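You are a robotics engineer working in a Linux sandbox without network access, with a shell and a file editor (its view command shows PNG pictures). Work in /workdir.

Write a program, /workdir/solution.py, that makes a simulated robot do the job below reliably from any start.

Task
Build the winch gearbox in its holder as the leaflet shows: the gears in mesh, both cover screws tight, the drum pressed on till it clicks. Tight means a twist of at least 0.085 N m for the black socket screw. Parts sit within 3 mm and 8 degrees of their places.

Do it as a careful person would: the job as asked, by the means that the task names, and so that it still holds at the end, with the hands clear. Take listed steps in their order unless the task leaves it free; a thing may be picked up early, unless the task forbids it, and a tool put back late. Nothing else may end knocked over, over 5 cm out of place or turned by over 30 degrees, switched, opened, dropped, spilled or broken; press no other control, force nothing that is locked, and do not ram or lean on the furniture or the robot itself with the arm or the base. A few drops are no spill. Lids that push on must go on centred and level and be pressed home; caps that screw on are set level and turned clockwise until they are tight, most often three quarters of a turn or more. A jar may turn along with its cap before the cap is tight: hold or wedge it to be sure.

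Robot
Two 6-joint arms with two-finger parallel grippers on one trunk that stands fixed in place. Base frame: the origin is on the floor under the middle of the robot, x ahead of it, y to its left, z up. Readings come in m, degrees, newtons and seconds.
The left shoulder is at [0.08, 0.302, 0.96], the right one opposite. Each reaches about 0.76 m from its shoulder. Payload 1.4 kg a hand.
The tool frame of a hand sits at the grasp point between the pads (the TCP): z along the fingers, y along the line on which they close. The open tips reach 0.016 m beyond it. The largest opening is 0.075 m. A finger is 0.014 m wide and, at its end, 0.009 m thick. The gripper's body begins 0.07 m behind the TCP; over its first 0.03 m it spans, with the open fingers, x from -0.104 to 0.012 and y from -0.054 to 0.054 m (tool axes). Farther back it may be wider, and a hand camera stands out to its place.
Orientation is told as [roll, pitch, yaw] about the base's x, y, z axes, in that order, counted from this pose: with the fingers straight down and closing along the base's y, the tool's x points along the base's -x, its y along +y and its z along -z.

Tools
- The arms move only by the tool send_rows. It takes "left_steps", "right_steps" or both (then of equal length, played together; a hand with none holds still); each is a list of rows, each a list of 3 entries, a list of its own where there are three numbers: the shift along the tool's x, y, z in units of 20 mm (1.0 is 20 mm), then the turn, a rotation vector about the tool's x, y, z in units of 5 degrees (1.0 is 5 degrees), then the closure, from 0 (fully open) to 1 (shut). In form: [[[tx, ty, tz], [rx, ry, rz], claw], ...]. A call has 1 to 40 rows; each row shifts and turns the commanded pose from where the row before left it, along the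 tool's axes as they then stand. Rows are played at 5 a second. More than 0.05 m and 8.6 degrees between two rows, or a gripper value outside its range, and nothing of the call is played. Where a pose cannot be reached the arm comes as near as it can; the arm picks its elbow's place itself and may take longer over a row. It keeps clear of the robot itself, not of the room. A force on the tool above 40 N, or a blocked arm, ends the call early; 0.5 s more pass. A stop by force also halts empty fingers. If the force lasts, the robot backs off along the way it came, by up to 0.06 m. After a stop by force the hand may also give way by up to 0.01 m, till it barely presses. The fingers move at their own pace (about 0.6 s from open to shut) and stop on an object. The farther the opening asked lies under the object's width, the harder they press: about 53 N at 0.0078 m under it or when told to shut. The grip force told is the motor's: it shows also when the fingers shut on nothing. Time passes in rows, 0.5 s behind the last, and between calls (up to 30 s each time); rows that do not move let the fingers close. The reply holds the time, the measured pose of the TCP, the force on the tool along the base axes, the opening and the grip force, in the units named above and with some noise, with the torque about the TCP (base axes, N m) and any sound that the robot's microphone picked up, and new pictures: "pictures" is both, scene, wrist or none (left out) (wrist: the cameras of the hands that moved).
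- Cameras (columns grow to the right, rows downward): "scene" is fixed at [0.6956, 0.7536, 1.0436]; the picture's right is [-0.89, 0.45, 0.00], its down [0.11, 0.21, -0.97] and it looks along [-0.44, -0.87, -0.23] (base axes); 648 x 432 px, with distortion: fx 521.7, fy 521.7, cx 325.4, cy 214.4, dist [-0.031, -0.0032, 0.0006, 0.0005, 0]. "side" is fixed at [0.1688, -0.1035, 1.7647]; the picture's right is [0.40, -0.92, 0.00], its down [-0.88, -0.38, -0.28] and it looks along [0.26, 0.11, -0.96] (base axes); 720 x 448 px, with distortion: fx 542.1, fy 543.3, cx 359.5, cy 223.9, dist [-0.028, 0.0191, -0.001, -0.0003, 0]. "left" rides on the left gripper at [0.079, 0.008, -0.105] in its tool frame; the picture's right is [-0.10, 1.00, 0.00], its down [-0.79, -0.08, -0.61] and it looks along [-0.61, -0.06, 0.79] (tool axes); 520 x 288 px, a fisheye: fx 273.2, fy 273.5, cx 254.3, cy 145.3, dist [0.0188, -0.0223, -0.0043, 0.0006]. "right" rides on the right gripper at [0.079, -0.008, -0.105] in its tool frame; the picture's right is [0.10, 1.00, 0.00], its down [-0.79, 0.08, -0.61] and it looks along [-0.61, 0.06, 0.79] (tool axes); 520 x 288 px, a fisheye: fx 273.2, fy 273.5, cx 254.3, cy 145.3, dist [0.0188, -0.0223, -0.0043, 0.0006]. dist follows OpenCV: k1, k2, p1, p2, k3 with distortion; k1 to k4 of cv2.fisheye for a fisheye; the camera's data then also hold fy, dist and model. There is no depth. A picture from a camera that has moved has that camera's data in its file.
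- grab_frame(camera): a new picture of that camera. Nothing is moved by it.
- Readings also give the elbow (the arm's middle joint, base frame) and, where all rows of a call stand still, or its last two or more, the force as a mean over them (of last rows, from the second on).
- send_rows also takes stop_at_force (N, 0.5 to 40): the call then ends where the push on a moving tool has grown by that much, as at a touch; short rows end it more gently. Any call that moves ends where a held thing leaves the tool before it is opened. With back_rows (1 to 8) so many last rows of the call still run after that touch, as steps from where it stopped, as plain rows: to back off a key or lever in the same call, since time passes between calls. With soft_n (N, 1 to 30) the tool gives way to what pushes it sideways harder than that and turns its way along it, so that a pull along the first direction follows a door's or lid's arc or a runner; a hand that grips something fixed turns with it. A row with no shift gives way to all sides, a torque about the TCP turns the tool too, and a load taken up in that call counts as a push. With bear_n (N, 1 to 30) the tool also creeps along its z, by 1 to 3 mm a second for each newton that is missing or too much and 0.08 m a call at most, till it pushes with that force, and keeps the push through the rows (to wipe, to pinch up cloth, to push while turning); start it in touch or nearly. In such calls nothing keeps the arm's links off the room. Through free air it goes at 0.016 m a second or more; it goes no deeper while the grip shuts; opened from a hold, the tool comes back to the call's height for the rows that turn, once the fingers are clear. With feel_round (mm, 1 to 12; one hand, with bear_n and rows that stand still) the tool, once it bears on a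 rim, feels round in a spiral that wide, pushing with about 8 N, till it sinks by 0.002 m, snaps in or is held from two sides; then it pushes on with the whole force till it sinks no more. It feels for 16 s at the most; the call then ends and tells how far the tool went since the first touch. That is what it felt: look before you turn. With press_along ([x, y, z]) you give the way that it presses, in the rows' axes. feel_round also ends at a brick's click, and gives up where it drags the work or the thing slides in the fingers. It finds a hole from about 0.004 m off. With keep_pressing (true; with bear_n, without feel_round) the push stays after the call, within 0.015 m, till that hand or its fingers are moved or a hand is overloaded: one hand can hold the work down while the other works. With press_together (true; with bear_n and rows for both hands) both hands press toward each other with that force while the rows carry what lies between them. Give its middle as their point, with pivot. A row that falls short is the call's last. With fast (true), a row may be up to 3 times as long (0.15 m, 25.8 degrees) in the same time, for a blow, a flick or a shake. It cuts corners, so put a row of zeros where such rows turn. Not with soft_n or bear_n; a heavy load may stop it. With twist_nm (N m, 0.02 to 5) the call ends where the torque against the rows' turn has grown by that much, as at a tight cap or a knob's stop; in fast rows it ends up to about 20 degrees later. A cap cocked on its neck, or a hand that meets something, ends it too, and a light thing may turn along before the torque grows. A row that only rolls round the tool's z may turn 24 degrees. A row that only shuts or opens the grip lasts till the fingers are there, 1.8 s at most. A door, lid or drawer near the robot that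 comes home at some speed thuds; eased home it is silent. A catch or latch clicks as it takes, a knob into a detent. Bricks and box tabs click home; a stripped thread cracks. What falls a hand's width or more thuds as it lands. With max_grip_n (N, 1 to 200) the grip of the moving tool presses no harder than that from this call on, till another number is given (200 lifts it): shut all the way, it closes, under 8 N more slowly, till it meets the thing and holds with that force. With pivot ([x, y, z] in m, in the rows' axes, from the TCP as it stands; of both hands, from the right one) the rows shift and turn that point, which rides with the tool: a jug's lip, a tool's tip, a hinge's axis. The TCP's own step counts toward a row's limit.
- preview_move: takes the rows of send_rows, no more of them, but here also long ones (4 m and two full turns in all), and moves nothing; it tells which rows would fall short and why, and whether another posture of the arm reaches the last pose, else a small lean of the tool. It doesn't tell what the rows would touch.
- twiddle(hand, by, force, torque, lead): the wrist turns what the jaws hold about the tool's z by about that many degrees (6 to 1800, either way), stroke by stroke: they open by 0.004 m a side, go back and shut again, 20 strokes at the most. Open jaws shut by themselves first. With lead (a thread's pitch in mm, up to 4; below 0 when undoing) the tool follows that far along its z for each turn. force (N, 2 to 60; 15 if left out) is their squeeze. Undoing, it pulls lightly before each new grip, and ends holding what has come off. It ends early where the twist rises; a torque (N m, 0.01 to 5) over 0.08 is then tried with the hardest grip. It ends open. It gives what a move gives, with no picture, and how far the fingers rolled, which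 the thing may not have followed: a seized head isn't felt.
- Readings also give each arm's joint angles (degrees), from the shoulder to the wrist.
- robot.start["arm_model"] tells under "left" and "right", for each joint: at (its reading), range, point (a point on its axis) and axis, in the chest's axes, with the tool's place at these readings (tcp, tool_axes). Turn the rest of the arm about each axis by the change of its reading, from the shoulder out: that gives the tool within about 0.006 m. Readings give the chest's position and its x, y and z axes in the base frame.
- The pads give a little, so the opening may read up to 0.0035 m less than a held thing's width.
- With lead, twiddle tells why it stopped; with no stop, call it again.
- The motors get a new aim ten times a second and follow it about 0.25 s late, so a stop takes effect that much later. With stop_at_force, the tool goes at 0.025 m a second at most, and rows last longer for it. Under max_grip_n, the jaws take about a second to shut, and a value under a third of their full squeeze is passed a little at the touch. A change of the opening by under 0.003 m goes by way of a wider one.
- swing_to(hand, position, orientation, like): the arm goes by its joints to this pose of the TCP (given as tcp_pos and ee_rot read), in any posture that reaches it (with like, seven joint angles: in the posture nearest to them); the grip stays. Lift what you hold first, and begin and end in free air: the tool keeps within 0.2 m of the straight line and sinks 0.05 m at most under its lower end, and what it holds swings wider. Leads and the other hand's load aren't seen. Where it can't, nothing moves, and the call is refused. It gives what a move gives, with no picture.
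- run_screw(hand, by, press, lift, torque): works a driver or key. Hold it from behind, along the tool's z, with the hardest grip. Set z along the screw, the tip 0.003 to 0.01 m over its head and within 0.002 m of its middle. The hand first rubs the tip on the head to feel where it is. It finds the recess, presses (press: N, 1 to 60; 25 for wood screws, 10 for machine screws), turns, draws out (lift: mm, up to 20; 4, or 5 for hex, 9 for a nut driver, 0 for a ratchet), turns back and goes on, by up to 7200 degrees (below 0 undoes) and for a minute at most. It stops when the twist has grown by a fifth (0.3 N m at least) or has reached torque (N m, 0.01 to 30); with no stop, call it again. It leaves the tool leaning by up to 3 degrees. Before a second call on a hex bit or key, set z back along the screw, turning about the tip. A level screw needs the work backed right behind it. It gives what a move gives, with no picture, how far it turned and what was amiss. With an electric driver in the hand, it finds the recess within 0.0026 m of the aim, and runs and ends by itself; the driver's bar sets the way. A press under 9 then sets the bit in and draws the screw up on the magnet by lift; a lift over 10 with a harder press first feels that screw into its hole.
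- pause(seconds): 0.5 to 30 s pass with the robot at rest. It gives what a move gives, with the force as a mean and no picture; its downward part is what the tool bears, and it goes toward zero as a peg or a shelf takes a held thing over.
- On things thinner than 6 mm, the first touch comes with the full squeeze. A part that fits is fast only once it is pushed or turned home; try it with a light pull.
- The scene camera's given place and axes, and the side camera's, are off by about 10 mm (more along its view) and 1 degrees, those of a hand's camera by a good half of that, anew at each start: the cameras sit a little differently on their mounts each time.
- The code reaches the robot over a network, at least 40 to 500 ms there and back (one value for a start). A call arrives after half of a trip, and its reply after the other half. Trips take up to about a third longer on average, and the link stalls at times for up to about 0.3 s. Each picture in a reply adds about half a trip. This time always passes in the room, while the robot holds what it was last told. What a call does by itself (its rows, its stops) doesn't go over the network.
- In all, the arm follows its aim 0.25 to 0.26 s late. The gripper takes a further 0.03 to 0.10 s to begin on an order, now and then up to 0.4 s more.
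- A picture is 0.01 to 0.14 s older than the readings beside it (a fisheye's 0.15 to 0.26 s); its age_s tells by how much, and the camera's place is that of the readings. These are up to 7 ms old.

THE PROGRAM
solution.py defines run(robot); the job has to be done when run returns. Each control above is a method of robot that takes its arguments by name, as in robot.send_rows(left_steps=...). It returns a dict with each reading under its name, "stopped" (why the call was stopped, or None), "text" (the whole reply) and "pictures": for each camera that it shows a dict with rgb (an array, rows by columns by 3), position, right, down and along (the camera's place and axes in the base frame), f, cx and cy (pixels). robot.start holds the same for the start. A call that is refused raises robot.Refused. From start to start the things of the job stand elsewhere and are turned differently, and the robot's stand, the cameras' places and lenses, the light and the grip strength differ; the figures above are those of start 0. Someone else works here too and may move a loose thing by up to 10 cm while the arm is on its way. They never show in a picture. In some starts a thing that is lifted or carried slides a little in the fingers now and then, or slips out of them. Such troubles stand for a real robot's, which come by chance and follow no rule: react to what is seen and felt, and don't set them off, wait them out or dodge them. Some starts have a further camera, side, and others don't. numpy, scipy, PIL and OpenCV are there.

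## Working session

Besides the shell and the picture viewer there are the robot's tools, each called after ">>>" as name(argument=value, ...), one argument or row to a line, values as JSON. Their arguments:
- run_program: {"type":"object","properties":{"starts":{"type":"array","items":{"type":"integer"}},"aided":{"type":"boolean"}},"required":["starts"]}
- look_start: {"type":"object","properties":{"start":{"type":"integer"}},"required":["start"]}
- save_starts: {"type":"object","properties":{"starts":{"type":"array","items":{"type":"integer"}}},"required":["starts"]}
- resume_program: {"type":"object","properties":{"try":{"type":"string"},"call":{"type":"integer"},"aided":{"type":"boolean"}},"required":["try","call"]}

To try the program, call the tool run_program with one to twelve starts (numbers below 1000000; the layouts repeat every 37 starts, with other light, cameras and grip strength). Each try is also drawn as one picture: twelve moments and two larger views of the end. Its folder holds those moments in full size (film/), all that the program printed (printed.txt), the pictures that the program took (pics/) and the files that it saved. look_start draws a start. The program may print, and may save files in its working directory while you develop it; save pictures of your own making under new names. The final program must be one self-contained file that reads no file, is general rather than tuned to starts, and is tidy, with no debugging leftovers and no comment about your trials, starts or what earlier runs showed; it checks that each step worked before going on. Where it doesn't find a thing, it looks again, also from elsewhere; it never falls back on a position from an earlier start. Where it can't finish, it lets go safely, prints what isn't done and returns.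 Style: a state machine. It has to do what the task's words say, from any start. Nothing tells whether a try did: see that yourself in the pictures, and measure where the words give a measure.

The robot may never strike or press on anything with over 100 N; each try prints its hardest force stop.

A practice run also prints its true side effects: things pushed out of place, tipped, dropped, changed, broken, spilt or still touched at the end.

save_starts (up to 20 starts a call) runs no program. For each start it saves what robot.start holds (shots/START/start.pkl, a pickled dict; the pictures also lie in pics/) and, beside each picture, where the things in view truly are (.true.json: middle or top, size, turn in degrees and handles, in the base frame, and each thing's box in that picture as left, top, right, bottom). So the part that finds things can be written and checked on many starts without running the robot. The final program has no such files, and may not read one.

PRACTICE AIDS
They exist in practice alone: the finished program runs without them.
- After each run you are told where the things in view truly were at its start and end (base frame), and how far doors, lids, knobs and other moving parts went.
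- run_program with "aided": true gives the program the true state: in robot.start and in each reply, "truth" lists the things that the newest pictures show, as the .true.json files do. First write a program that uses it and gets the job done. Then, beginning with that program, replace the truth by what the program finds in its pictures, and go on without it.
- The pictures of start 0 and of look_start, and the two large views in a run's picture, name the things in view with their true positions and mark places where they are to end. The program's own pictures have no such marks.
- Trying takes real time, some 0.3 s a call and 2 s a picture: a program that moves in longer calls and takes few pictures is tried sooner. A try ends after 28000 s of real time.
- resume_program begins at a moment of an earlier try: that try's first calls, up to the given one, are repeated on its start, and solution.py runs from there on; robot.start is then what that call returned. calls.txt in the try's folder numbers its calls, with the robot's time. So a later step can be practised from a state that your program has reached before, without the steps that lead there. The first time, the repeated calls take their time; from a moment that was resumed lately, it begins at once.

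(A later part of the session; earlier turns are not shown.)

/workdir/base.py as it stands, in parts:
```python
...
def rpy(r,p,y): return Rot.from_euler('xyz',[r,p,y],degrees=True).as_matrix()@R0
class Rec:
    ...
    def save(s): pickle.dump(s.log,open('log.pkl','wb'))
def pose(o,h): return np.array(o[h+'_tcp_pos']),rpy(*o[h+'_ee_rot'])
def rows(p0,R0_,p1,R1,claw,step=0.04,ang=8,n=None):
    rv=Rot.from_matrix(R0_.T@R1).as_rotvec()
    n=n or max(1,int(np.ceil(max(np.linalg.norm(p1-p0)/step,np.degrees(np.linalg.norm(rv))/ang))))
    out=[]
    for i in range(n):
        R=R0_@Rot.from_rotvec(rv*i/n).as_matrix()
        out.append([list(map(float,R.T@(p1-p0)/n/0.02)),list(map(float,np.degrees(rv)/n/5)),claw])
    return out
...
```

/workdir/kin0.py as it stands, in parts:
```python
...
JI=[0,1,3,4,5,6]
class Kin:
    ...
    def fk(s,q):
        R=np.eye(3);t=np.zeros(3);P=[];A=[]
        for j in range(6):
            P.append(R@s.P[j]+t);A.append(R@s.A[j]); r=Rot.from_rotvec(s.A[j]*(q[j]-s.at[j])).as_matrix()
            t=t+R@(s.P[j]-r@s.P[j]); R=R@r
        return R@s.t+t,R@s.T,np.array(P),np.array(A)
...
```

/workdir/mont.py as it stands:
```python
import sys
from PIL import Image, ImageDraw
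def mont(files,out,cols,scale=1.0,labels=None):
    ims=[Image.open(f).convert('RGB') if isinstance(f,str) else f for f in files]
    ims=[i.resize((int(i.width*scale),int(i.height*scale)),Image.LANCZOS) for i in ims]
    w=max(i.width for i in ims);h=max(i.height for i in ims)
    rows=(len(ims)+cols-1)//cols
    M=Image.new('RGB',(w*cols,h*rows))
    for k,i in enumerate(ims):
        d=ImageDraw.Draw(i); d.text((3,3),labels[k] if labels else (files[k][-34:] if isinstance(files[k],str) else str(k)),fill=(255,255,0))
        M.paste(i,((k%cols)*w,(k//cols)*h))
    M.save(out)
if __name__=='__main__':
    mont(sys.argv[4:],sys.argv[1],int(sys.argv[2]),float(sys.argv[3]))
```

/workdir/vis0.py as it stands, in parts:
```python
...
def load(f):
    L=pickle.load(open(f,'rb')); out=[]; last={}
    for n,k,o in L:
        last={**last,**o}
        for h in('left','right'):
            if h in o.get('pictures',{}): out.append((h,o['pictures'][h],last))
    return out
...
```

View /workdir/v/a.png

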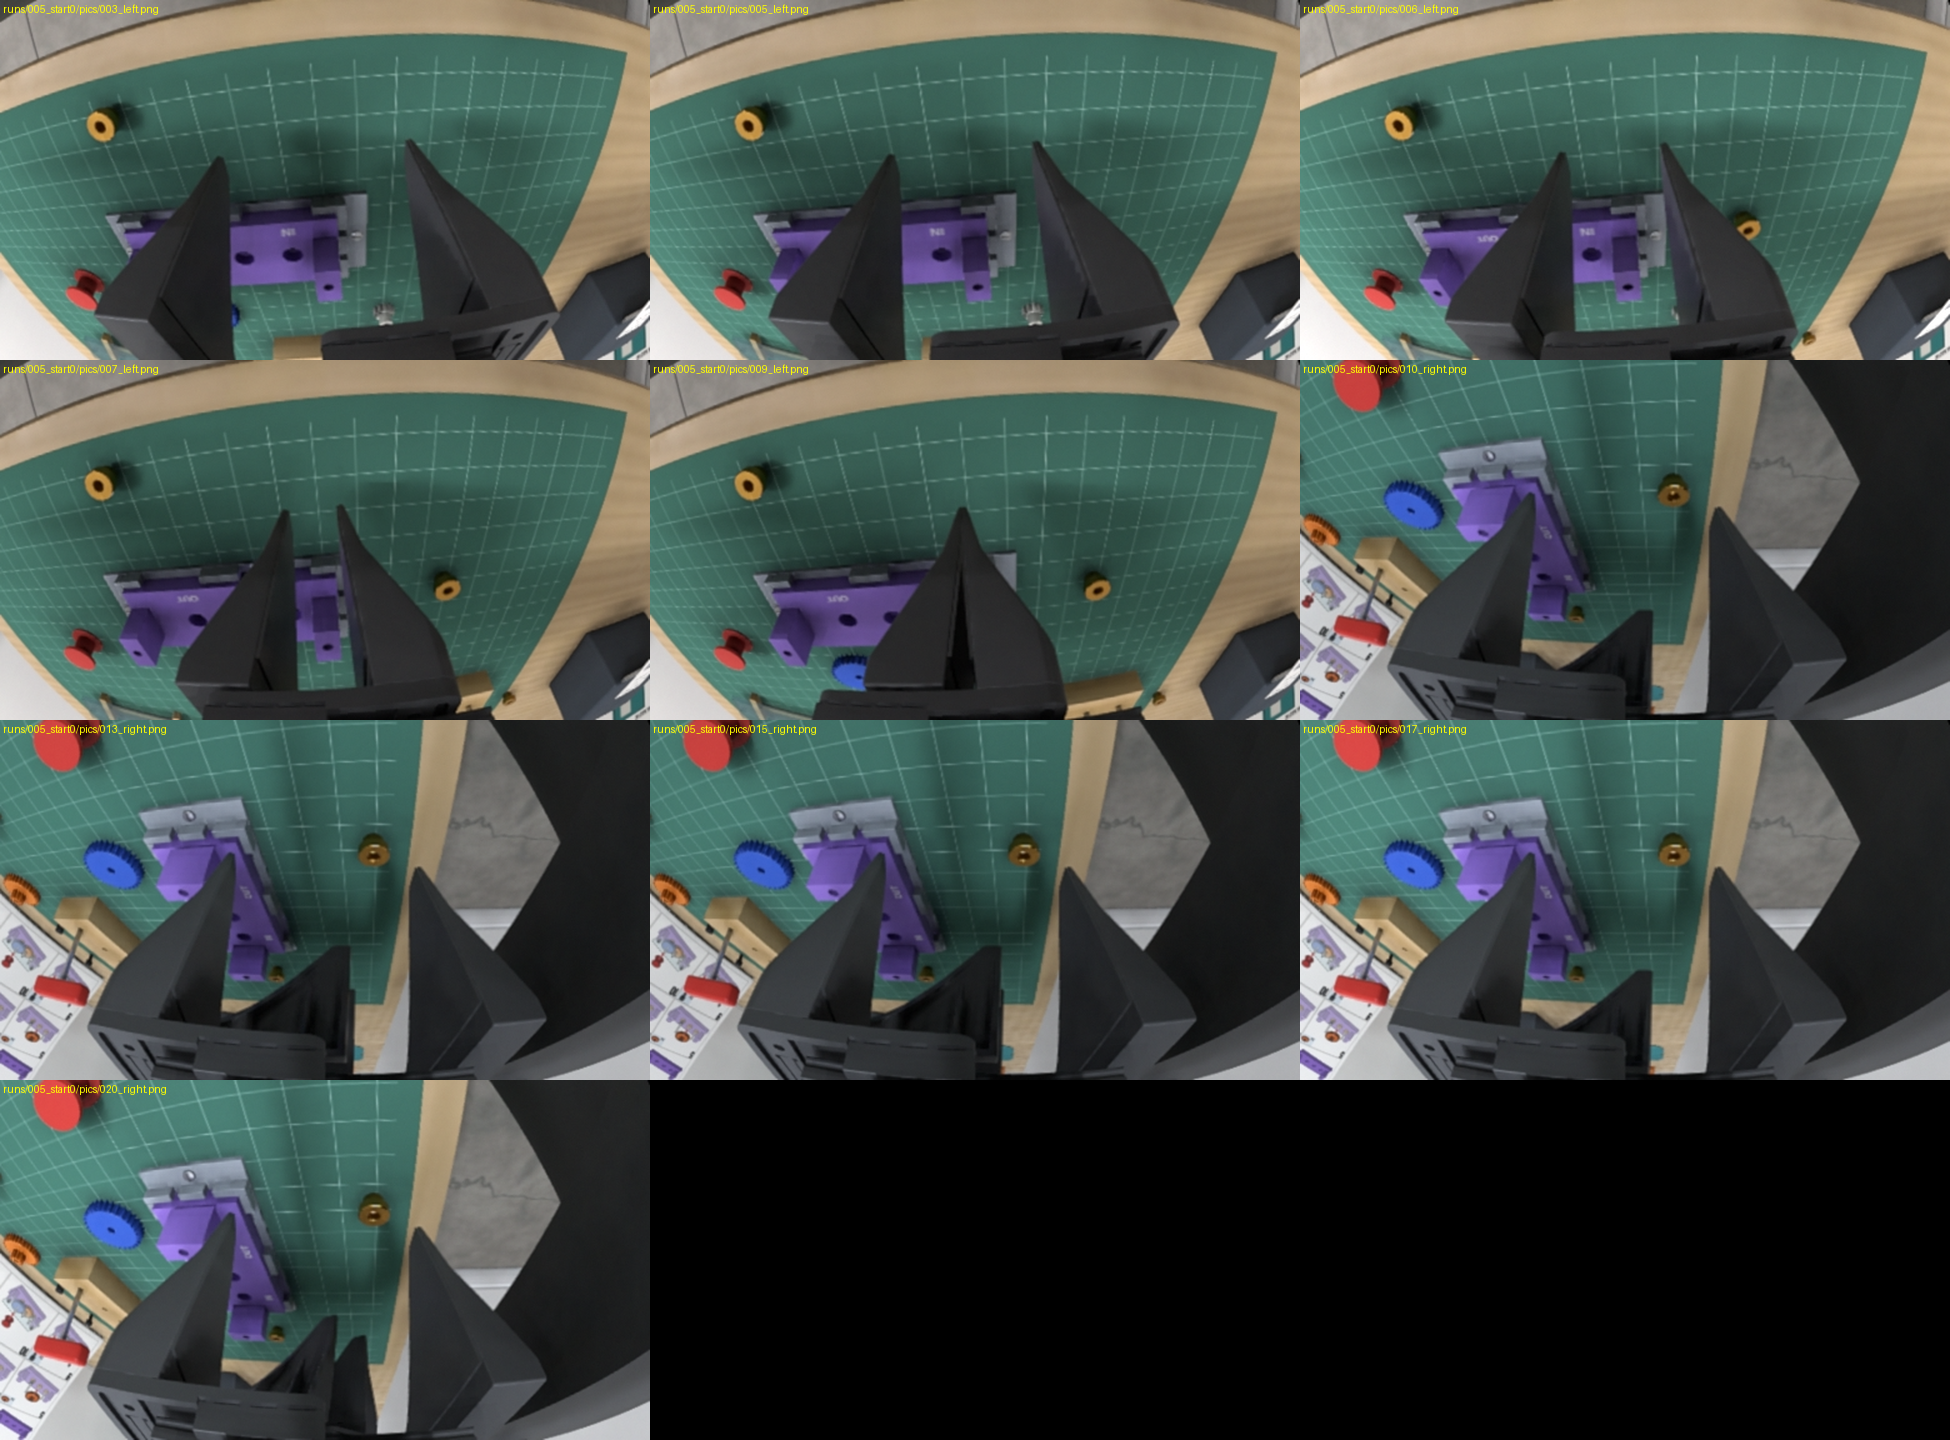

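View /workdir/v/b.png

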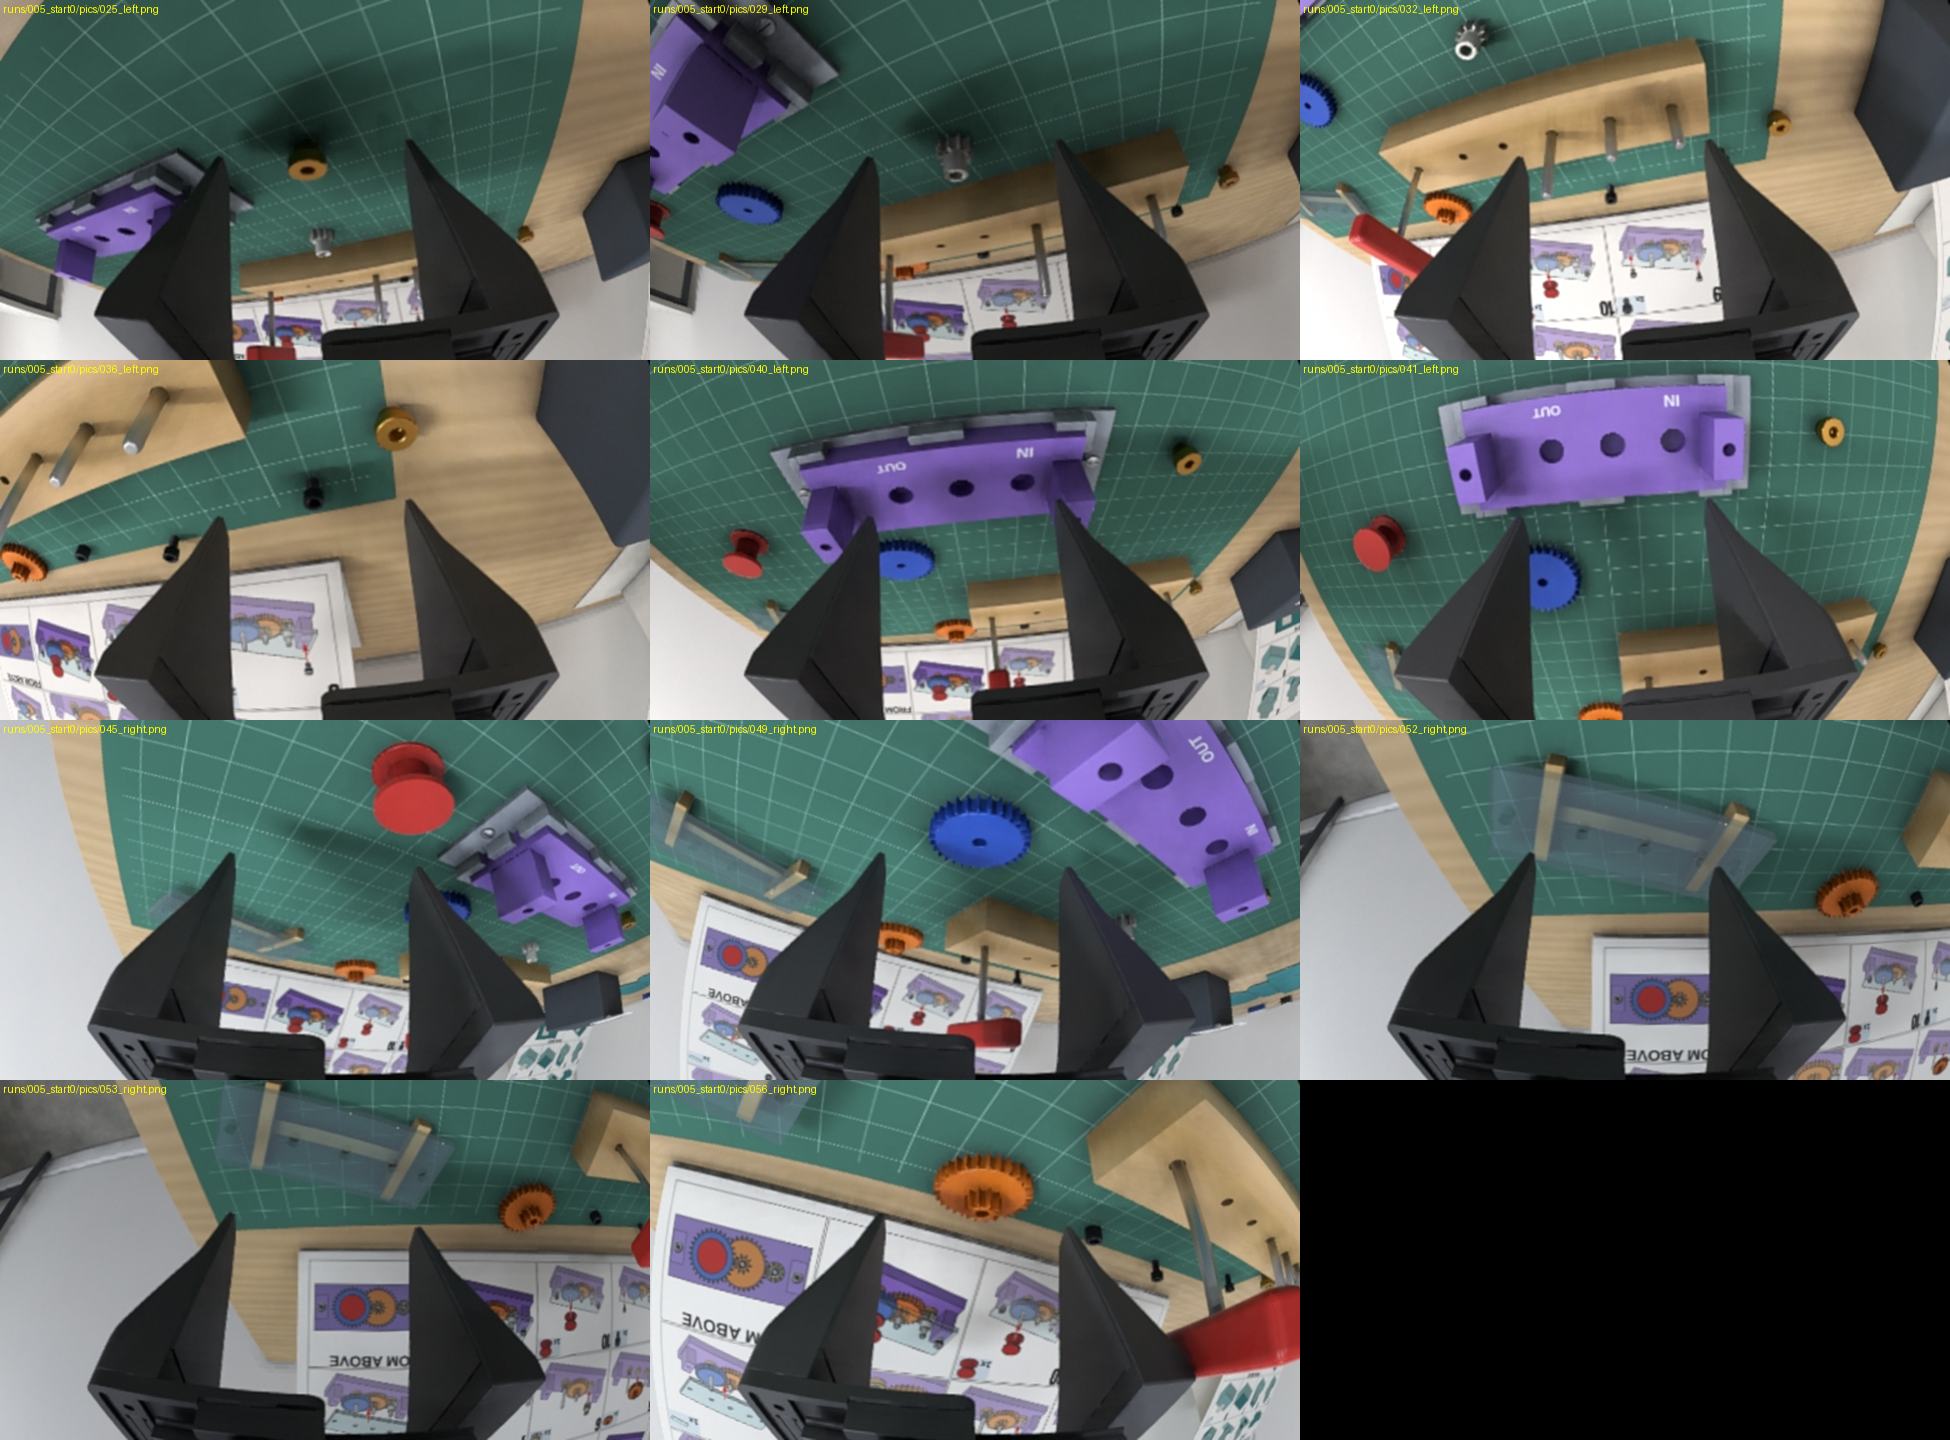

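```bash
cd /workdir
cat > fr.py <<'E'
from kin0 import *
from base import rpy
def ik(K,p,R,q):
    q=q.copy()
    for _ in range(20):
        a,B,P,A=K.fk(q); e=np.r_[p-a,Rot.from_matrix(R@B.T).as_rotvec()]
        q+=np.linalg.solve(np.r_[np.cross(A,a-P).T,A.T],e)
    return q
for s in (1,2):
    L=pickle.load(open(f'runs/004_start{s}/log.pkl','rb')); h='right'; K=Kin(L[0][2]['arm_model'][h]); prev=None
    for n,k,o in L:
        if 'cmd' in o and h+'_steps' in k:
            q=np.radians(o[h+'_joint angles'])[JI]; qc=ik(K,*o['cmd'],q); qm=ik(K,np.array(o[h+'_tcp_pos']),rpy(*o[h+'_ee_rot']),q)
            if prev is not None: print(np.round(np.degrees(qm-qc),2),np.round(np.degrees(qc-prev)).astype(int),np.round(np.degrees(qm-q),1),o[h+'_wrist_force'])
            prev=qc
    print()
E
python3 fr.py
```

```text
[-0.12 -0.75  1.05 -0.54  0.08 -0.04] [ 24  29 -36  -1   0 -30] [-0.  -0.  -0.1  0.  -0.  -0.1] [-3.2, -3.0, -0.4]
[ 0.23 -0.09 -0.4  -0.17 -0.22 -0.11] [-31  10 -17  13   0   9] [-0.  -0.  -0.  -0.  -0.   0.1] [-2.6, -2.4, 0.3]
[ 0.15  0.02 -0.21  0.12 -0.32 -0.34] [23 -6 12 -8  2 19] [-0.  -0.1 -0.  -0.   0.1 -0. ] [-3.8, -3.9, -0.6]
[-0.02  0.41 -0.29  0.08 -0.18 -0.35] [-20  -6  10  -4   1  10] [-0.  -0.1  0.1 -0.  -0.   0. ] [-0.3, 0.0, -1.4]
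[-0.12  0.21 -0.24  0.14  0.29  0.25] [ 0 -9 19 -6 -3 -2] [-0.  0. -0.  0. -0. -0.] [4.0, 1.4, 0.6]
[-0.1   0.29 -0.11 -0.07  0.02  0.37] [ 12 -15  21 -26   2 -31] [ 0.1 -0.1  0.  -0.   0.  -0.1] [2.4, 0.9, 0.8]
[-0.37 -0.44  0.59 -0.61 -0.31 -0.64] [  9  24 -42  26   2  13] [-0.  -0.1  0.1 -0.2 -0.  -0.1] [-3.4, -4.4, -1.1]
[-0.26  0.    0.37 -0.21 -0.43 -0.46] [ -7 -15  22 -18   8   9] [-0.   0.   0.1 -0.   0.   0. ] [0.4, -0.3, -1.1]
[-0.09 -0.29  0.48 -0.57  0.11  0.06] [ -7   7  -2  21 -11 -23] [-0.  -0.  -0.   0.  -0.   0.1] [-0.3, 0.4, 0.7]
[-0.08  0.06  0.33 -0.19 -0.31 -0.33] [  3  -1  -1 -18   1   2] [-0.  -0.1  0.  -0.  -0.   0. ] [1.1, 0.1, -0.2]
[-0.06 -0.19  0.38 -0.3  -0.09 -0.45] [  6   6 -18  24   2  29] [0. 0. 0. 0. 0. 0.] [3.4, 3.8, 1.0]
[-0.02 -0.16  0.1  -0.04  0.05  0.05] [ -7   6   0 -25   2 -23] [-0. -0.  0. -0.  0. -0.] [-5.4, -3.2, 0.0]
[-0.08 -0.33  0.2  -0.14  0.05  0.37] [  0   2  -2  28  -4 -15] [-0.1 -0.  -0.   0.1 -0.   0.1] [-0.1, 0.3, 1.2]
[-0.   -0.    0.15 -0.21 -0.22 -0.24] [-8 -5 -5  0  3 36] [-0.1  0.  -0.2  0.1 -0.   0.1] [-3.8, -2.3, -1.7]
[ 0.11 -0.2   0.63 -0.29 -0.19 -0.18] [ 15   5   0 -15   8   4] [ 0.   0.1 -0.3  0.2  0.  -0. ] [4.1, 3.6, 0.9]
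[-0.02  0.02  0.21 -0.09  0.27  0.28] [  5 -16  27 -12 -10 -32] [-0.  -0.1  0.   0.  -0.   0.1] [3.9, 2.8, 0.1]
[-0.02  0.04 -0.36  0.27 -0.42  0.08] [-83 -22   6  32  -1 -43] [0.  0.  0.  0.  0.1 0. ] [-2.6, 2.1, -0.9]

[-0.12 -0.23  0.23 -0.32 -0.03  0.34] [  7  34 -42  10   0 -30] [ 0.   0.  -0.1  0.1 -0.   0. ] [-4.5, -3.0, -0.9]
[ 0.14  0.26 -0.1   0.06 -0.32 -0.11] [ 16 -25  42 -34  15  50] [-0.  -0.   0.1 -0.  -0.  -0. ] [1.0, 2.0, -0.7]
[-0.09 -0.16 -0.19  0.12  0.07  0.3 ] [-27  -1  -1  -2  -4 -13] [ 0.   0.  -0.1  0.1 -0.  -0. ] [-3.6, -2.1, 0.5]
[ 0.11 -0.41  0.8  -0.86  0.47 -0.21] [  5  21 -30  20  -5  13] [-0.  -0.   0.1 -0.1  0.  -0. ] [-4.4, -4.0, -0.5]
[-0.34 -0.39  0.57  0.03  0.23  0.08] [ 20 -14  23  -7  -4 -15] [-0.1  0.   0.  -0.1  0.  -0.1] [2.5, 2.8, -0.1]
[-0.32 -0.22  0.33 -0.59 -0.01 -0.08] [-20  -2   0  14  -3 -35] [ 0. -0.  0. -0.  0.  0.] [-2.8, -1.9, -0.3]
[-0.24 -0.22 -0.26  0.29 -0.42 -0.47] [  3   1  -1 -13   2  17] [-0.  -0.   0.  -0.1  0.   0.1] [-0.3, -0.7, 0.5]
[-0.03  0.24 -0.1  -0.2  -0.19  0.51] [21 -6 -2  4  1 -1] [-0.1 -0.  -0.   0.  -0.  -0. ] [0.7, 1.7, -1.0]
[ 0.38 -0.32  0.39 -0.34  0.29  0.15] [-32  -3   8  10  -6  21] [-0.  -0.   0.   0.   0.   0.1] [0.6, 0.2, 0.8]
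[ 0.03  0.01 -0.21  0.25 -0.11  0.31] [13  5 -4 -9  5 -6] [-0.  -0.1  0.   0.1 -0.  -0. ] [-2.6, -1.2, -0.1]
[-0.03  0.1  -0.02 -0.31 -0.05  0.46] [ 14  23 -31  26  -1 -34] [-0.  -0.   0.1 -0.   0.1  0.1] [-3.8, -4.1, -0.6]
[-0.13  0.15 -0.37  0.56  0.13 -0.56] [-26 -16  24 -11  -5  23] [-0.   0.1 -0.   0.  -0.   0. ] [3.3, 1.5, -0.1]
[ 0.08  0.36 -1.09  0.76 -0.08  0.63] [ 22  10 -17  -6   3 -19] [ 0.  0. -0.  0.  0.  0.] [-3.2, -2.9, -0.5]
[-0.04  0.   -0.03  0.22 -0.31 -0.25] [ -8 -25  37 -29  15  40] [ 0.   0.1 -0.1  0.   0.1 -0. ] [4.1, 2.2, -0.8]
[-0.02 -0.38  0.01  0.14  0.37  0.32] [ 15   3  -1   4 -11 -19] [-0.   0.   0.   0.1  0.   0. ] [-2.6, -3.2, -0.5]
[ 0.11 -0.32  0.19 -0.34  0.38  0.28] [-25  19 -27  34  -8  -3] [0.  0.1 0.  0.  0.  0. ] [-4.0, -1.7, 0.3]
[ 0.15 -0.68  0.63 -0.69  0.32  0.55] [-63 -30  17   0   4 -53] [-0.   0.   0.   0.   0.   0.1] [-1.9, 1.5, -1.7]
```

```bash
cd /workdir; cat > exp.py <<'E'
def run(robot):
    r=Rec(robot)
    cmd={h:pose(r.last,h) for h in('left','right')}
    F=open('log.txt','w')
    def mv(h,p,R,pic='none',claw=0,hold=0,**k):
        rw=rows(*cmd[h],np.array(p),R,claw,n=k.pop('n',None))+[[[0,0,0],[0,0,0],claw]]*hold
        o=r.send_rows(**{h+'_steps':rw},pictures=pic,**k); cmd[h]=(np.array(p),R); o['cmd']=cmd[h]
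        rep(o,h)
    def rep(o,h):
        p,R=cmd[h]
        print(np.round((p-P0)*1e3,1),np.round((np.array(o[h+'_tcp_pos'])-P0)*1000,1),np.round(np.degrees(Rot.from_matrix(pose(o,h)[1]@R.T).as_rotvec()),1),o[h+'_wrist_force'],o['t'],file=F)
    P0=np.array([0.36,0.1,0.86]); R=rpy(0,-10,-20); h='left'
    try:
        mv(h,P0,R)
        for i in range(2): rep(r.pause(seconds=1),h)
        for i in range(2): mv(h,P0,R,hold=3)
        for ax in range(3):
            for d in (0.5,1,1.5,2,2.5,3,2.5,2,1.5,1,.5,0):
                mv(h,P0+np.eye(3)[ax]*d*1e-3,R)
        for d in ([0,0,20],[0,0,0],[20,0,0],[0,0,0],[-20,0,0],[0,0,0],[0,20,0],[0,0,0],[0,-20,0],[0,0,0]):
            mv(h,P0+np.array(d)*1e-3,R,n=4)
    finally: r.save(); F.close()
E
cat base.py exp.py > solution.py
```

```text
(no output)
```

>>> run_program(
  starts=[0],
)

```text
start 0: the program ran to its end; ended at 68 s after 51 calls; force stops 0; side effects: none; picture: runs/006_start0/film.png
truly, at the start (base frame, m): bronze bush middle [0.326, 0.185, 0.747], turned 90.0 degrees; short steel shaft middle [0.49, 0.239, 0.769], turned -90.0 degrees; bronze bush middle [0.232, 0.001, 0.747], turned -10.0 degrees; short steel shaft middle [0.49, 0.205, 0.769], turned -90.0 degrees; bronze bush middle [0.537, 0.311, 0.747], turned 48.0 degrees; long steel shaft middle [0.49, 0.171, 0.777], turned -90.0 degrees; black spacer middle [0.575, 0.107, 0.744], turned 117.0 degrees; orange double gear middle [0.568, 0.03, 0.749], turned 2.0 degrees; white pinion middle [0.426, 0.151, 0.749], turned -76.0 degrees; blue output gear middle [0.411, 0.008, 0.744], turned -174.0 degrees; clear gearbox cover middle [0.51, -0.115, 0.753], turned -111.0 degrees; black socket screw middle [0.585,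 0.181, 0.748], turned -102.0 degrees; black socket screw middle [0.565, 0.271, 0.748], turned -16.0 degrees; red winch drum middle [0.371, -0.098, 0.751], turned -134.0 degrees; address label middle [0.446, 0.44, 0.815], turned -90.0 degrees; label feeder middle [0.491, 0.44, 0.777], turned -90.0 degrees
truly, at the end (base frame, m): bronze bush middle [0.326, 0.185, 0.747], turned 90.0 degrees; short steel shaft middle [0.49, 0.239, 0.769], turned -90.0 degrees; bronze bush middle [0.232, 0.001, 0.747], turned -10.0 degrees; short steel shaft middle [0.49, 0.205, 0.769], turned -90.0 degrees; bronze bush middle [0.537, 0.311, 0.747], turned 48.0 degrees; long steel shaft middle [0.49, 0.171, 0.777], turned -90.0 degrees; black spacer middle [0.575, 0.107, 0.744], turned 117.0 degrees; orange double gear middle [0.568, 0.03, 0.749], turned 2.0 degrees; white pinion middle [0.426, 0.151, 0.749], turned -76.0 degrees; blue output gear middle [0.411, 0.008, 0.744], turned -174.0 degrees; clear gearbox cover middle [0.51, -0.115, 0.753], turned -111.0 degrees; black socket screw middle [0.585, 0.181, 0.748], turned -102.0 degrees; black socket screw middle [0.565, 0.271, 0.748], turned -16.0 degrees; red winch drum middle [0.371, -0.098, 0.751], turned -134.0 degrees; purple gearbox case middle [0.33, 0.05, 0.763], turned -90.0 degrees; red-handled hex key middle [0.49, 0.069, 0.789], turned -90.0 degrees
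```

```bash
cd /workdir; cat runs/006_start0/log.txt
```

```text
[0. 0. 0.] [-1.6 -0.1  1.4] [-0.1  0.1 -0.1] [-3.0, 1.3, 0.2] 2.3
[0. 0. 0.] [-1.4  0.   1.4] [-0.1  0.1 -0.1] [-2.3, 0.5, 0.3] 4.2
[0. 0. 0.] [-1.4  0.   1.4] [-0.1  0.1 -0.1] [-1.9, 1.0, 0.8] 6.1
[0. 0. 0.] [-1.3 -0.1  1.4] [-0.1  0.1 -0.1] [-1.9, 0.5, 1.3] 7.9
[0. 0. 0.] [-1.3 -0.1  1.4] [-0.1  0.1 -0.1] [-0.7, 0.4, 0.4] 9.6
[0.5 0.  0. ] [-1.3 -0.1  1.4] [-0.1  0.1 -0.1] [-2.1, 1.0, 1.1] 10.7
[1. 0. 0.] [-0.1  0.   0.5] [-0.1  0.1 -0. ] [-2.7, 1.9, 0.1] 11.8
[1.5 0.  0. ] [-0.1 -0.1  0.5] [-0.1  0.1 -0. ] [-3.3, 1.9, -0.4] 12.9
[2. 0. 0.] [ 1.6 -0.4  0.9] [-0.2  0.1  0.1] [-2.7, 1.1, 0.3] 14.2
[2.5 0.  0. ] [ 1.6 -0.5  0.9] [-0.2  0.1  0.1] [-2.9, 1.7, 1.1] 15.3
[3. 0. 0.] [ 2.4 -0.4  0.2] [-0.2  0.1  0.1] [-2.6, 1.8, -0.1] 16.4
[2.5 0.  0. ] [ 2.5 -0.5  0.2] [-0.2  0.1  0.1] [-2.5, 1.2, 0.3] 17.5
[2. 0. 0.] [ 2.3 -0.9  0.3] [-0.2  0.1  0.1] [-2.4, 1.1, 0.0] 18.6
[1.5 0.  0. ] [ 1.7 -0.2  0.1] [-0.1  0.1  0.1] [1.9, -0.8, 0.7] 19.8
[1. 0. 0.] [ 0.3  0.  -0.5] [ 0.   0.3 -0. ] [3.3, -1.9, -0.1] 20.9
[0.5 0.  0. ] [ 0.3  0.  -0.5] [ 0.   0.3 -0. ] [2.2, -1.8, -0.7] 22.0
[0. 0. 0.] [-0.2  0.  -0.7] [ 0.   0.3 -0. ] [2.9, -2.1, -0.5] 23.1
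[0.  0.5 0. ] [-0.8  0.1 -0.4] [ 0.   0.3 -0.1] [3.3, -1.4, -0.6] 24.2
[0. 1. 0.] [-1.2  0.9 -0.5] [ 0.   0.4 -0. ] [3.8, -1.7, 0.3] 25.3
[0.  1.5 0. ] [-1.3  1.  -0.5] [ 0.   0.4 -0. ] [2.7, -3.1, -1.0] 26.5
[0. 2. 0.] [-1.   1.5 -0.7] [0.  0.4 0.1] [1.7, -1.4, 0.0] 27.6
[0.  2.5 0. ] [-0.8  1.8 -0.6] [0.  0.4 0.1] [1.4, -0.3, -0.8] 28.8
[0. 3. 0.] [-1.4  2.6 -0.5] [0.  0.4 0.1] [3.0, -1.1, -0.3] 29.9
[0.  2.5 0. ] [-0.9  2.1 -0.2] [0.  0.3 0.1] [-2.7, 1.8, -0.5] 31.1
[0. 2. 0.] [-0.7  2.   0. ] [0.  0.3 0.1] [-1.2, 0.5, -0.6] 32.2
[0.  1.5 0. ] [-0.8  1.7 -0.1] [ 0.   0.3 -0. ] [-0.8, 0.0, 0.1] 33.4
[0. 1. 0.] [-0.8  1.4 -0.3] [ 0.   0.3 -0. ] [-0.6, 0.9, -0.1] 34.4
[0.  0.5 0. ] [-1.   0.9  0.1] [-0.   0.2 -0.1] [-1.2, 1.5, 0.7] 35.5
[0. 0. 0.] [-1.   0.8  0.2] [-0.   0.2 -0.1] [-0.6, 0.5, -0.2] 36.6
[0.  0.  0.5] [-0.6  0.1  0.6] [-0.1  0.1 -0.1] [-1.3, 1.2, 0.0] 37.8
[0. 0. 1.] [-0.6  0.   0.7] [-0.1  0.1 -0.1] [-1.8, 1.7, -0.7] 38.9
[0.  0.  1.5] [ 0.4 -0.6  1.6] [-0.2 -0.  -0.1] [-2.2, 2.6, 0.0] 40.0
[0. 0. 2.] [ 0.  -0.5  2. ] [-0.1  0.  -0.1] [1.9, -1.0, -2.4] 41.2
[0.  0.  2.5] [ 0.  -0.5  2. ] [-0.1  0.  -0.1] [0.8, -0.2, -0.7] 42.3
[0. 0. 3.] [ 0.  -0.7  2.5] [-0.1  0.  -0.1] [-1.2, 1.3, -0.7] 43.4
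[0.  0.  2.5] [ 0.1 -0.8  2.5] [-0.1  0.  -0.1] [-1.3, 0.5, -0.2] 44.5
[0. 0. 2.] [ 0.1 -0.8  2.6] [-0.1  0.  -0.1] [-1.4, 1.2, -0.8] 45.7
[0.  0.  1.5] [ 0.1 -0.9  2.5] [-0.1  0.  -0.2] [-2.4, 1.2, -0.3] 46.8
[0. 0. 1.] [ 0.2 -0.5  2.2] [-0.1  0.  -0.1] [-0.3, 0.8, 2.2] 47.9
[0.  0.  0.5] [ 0.2 -0.4  2.1] [-0.1  0.  -0.1] [-0.3, 1.0, 1.6] 49.1
[0. 0. 0.] [-0.5 -0.3  1.2] [-0.1  0.1 -0.1] [2.4, -1.4, 0.2] 50.3
[ 0.  0. 20.] [-0.1 -0.6 18.1] [-0.   0.2 -0.2] [-0.6, 0.5, -1.7] 52.0
[0. 0. 0.] [-0.9 -0.2  0.8] [-0.1  0.1 -0.2] [-0.7, -0.3, 1.3] 53.7
[20.  0.  0.] [20.5 -0.2  0.6] [-0.1 -0.2  0.2] [-4.9, 2.2, -0.4] 55.5
[0. 0. 0.] [ 0.1 -0.1 -0.3] [ 0.1  0.4 -0.3] [4.0, -2.4, -1.1] 57.1
[-20.   0.   0.] [-20.4   0.4  -1. ] [-0.   0.4 -0.3] [3.1, -2.3, -0.7] 58.9
[0. 0. 0.] [ 0.2 -0.9  0.9] [-0.3 -0.1  0.2] [-3.7, 3.3, -0.3] 60.6
[ 0. 20.  0.] [-0.5 21.1 -0.5] [0.3 0.2 0.2] [3.3, -1.9, 0.4] 62.3
[0. 0. 0.] [ 0.2 -0.2  0.5] [-0.3 -0.1 -0.3] [-2.7, 2.4, 0.5] 64.1
[  0. -20.   0.] [  0.7 -20.6   0.9] [-0.4 -0.1 -0.3] [0.0, 1.0, 0.5] 65.8
[0. 0. 0.] [-0.4  0.4 -0.8] [0.2 0.3 0.1] [3.2, -2.4, 0.8] 67.5
```

```bash
cd /workdir
cat > exp.py <<'E'
def run(robot):
    r=Rec(robot)
    cmd={h:pose(r.last,h) for h in('left','right')}
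    def mv(h,p,R,pic='none',claw=0):
        rw=rows(*cmd[h],np.array(p),R,claw)+[[[0,0,0],[0,0,0],claw]]*2
        o=r.send_rows(**{h+'_steps':rw},pictures=pic); cmd[h]=(np.array(p),R)
        if 'reach' in o['text'] or o['stopped']: print(h,p,o['stopped'],o[h+'_tcp_pos']); cmd[h]=pose(o,h)
    try:
        mv('right',[0.3,-0.25,0.92],rpy(0,0,30),'wrist')
        mv('left',[0.3,0.2,0.9],rpy(0,0,0),'wrist')
        P=[0.29,0.12,0.80]
        mv('left',P,rpy(0,0,0),'wrist')
        mv('right',[0.29,-0.1,0.88],rpy(0,-20,70),'wrist')
        mv('right',[0.29,-0.02,0.86],rpy(0,-55,88),'wrist')
        mv('left',P,rpy(0,0,0),'wrist',1); r.grab_frame(camera='right')
        mv('right',[0.29,-0.08,0.86],rpy(0,-55,88),'wrist')
        for y in (30,60,90): mv('left',P,rpy(0,0,y),'wrist',0); r.grab_frame(camera='right')
        mv('left',P,rpy(0,0,0),claw=0.5)
        for y in (-45,-90): mv('left',P,rpy(0,0,y),'wrist',0.5); r.grab_frame(camera='right')
        mv('left',P,rpy(0,0,0),claw=0); r.grab_frame(camera='right')
        mv('right',[0.29,-0.08,0.95],rpy(0,-70,88),'wrist')
    finally: r.save()
E
cat base.py exp.py > solution.py; python3 -c "
from vis0 import *
ims=[]
for f in ('003_left','006_left','007_left','009_left'):
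    im=cv2.imread(f'runs/005_start0/pics/{f}.png')[100:190,150:360]; ims.append(cv2.resize(np.clip((im/255.)**0.6*300,0,255).astype(np.uint8),None,fx=4.6,fy=4.6,interpolation=cv2.INTER_CUBIC))
cv2.imwrite('v/a.png',np.vstack([np.hstack(ims[:2]),np.hstack(ims[2:])]))"
```

```text
(no output)
```

>>> run_program(
  starts=[0],
)

```text
start 0: the program ran to its end; ended at 43 s after 22 calls; force stops 0; side effects: gb case tipped; gb case is still touched; picture: runs/007_start0/film.png
truly, at the start (base frame, m): bronze bush middle [0.326, 0.185, 0.747], turned 90.0 degrees; short steel shaft middle [0.49, 0.239, 0.769], turned -90.0 degrees; bronze bush middle [0.232, 0.001, 0.747], turned -10.0 degrees; short steel shaft middle [0.49, 0.205, 0.769], turned -90.0 degrees; bronze bush middle [0.537, 0.311, 0.747], turned 48.0 degrees; long steel shaft middle [0.49, 0.171, 0.777], turned -90.0 degrees; black spacer middle [0.575, 0.107, 0.744], turned 117.0 degrees; orange double gear middle [0.568, 0.03, 0.749], turned 2.0 degrees; white pinion middle [0.426, 0.151, 0.749], turned -76.0 degrees; blue output gear middle [0.411, 0.008, 0.744], turned -174.0 degrees; clear gearbox cover middle [0.51, -0.115, 0.753], turned -111.0 degrees; black socket screw middle [0.585, 0.181, 0.748], turned -102.0 degrees; black socket screw middle [0.565, 0.271, 0.748], turned -16.0 degrees; red winch drum middle [0.371, -0.098, 0.751], turned -134.0 degrees; address label middle [0.446, 0.44, 0.815], turned -90.0 degrees; label feeder middle [0.491, 0.44, 0.777], turned -90.0 degrees
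truly, at the end (base frame, m): bronze bush middle [0.326, 0.185, 0.747], turned 90.0 degrees; short steel shaft middle [0.49, 0.239, 0.769], turned -90.0 degrees; bronze bush middle [0.232, 0.001, 0.747], turned -10.0 degrees; short steel shaft middle [0.49, 0.205, 0.769], turned -90.0 degrees; bronze bush middle [0.537, 0.311, 0.747], turned 48.0 degrees; long steel shaft middle [0.49, 0.171, 0.777], turned -90.0 degrees; black spacer middle [0.575, 0.107, 0.744], turned 117.0 degrees; orange double gear middle [0.568, 0.03, 0.749], turned 2.0 degrees; white pinion middle [0.426, 0.151, 0.749], turned -76.0 degrees; blue output gear middle [0.411, 0.008, 0.744], turned -174.0 degrees; clear gearbox cover middle [0.51, -0.115, 0.753], turned -111.0 degrees; black socket screw middle [0.585, 0.181, 0.748], turned -102.0 degrees; black socket screw middle [0.565, 0.271, 0.748], turned -16.0 degrees; red winch drum middle [0.371, -0.098, 0.751], turned -134.0 degrees; purple gearbox case middle [0.301, 0.047, 0.773], turned -86.0 degrees; red-handled hex key middle [0.49, 0.069, 0.789], turned -90.0 degrees
```

```bash
cd /workdir; python3 mont.py v/b.png 3 1.25 $(ls runs/007_start0/pics/*right.png | tail -n +3)
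```

```text
(no output)
```

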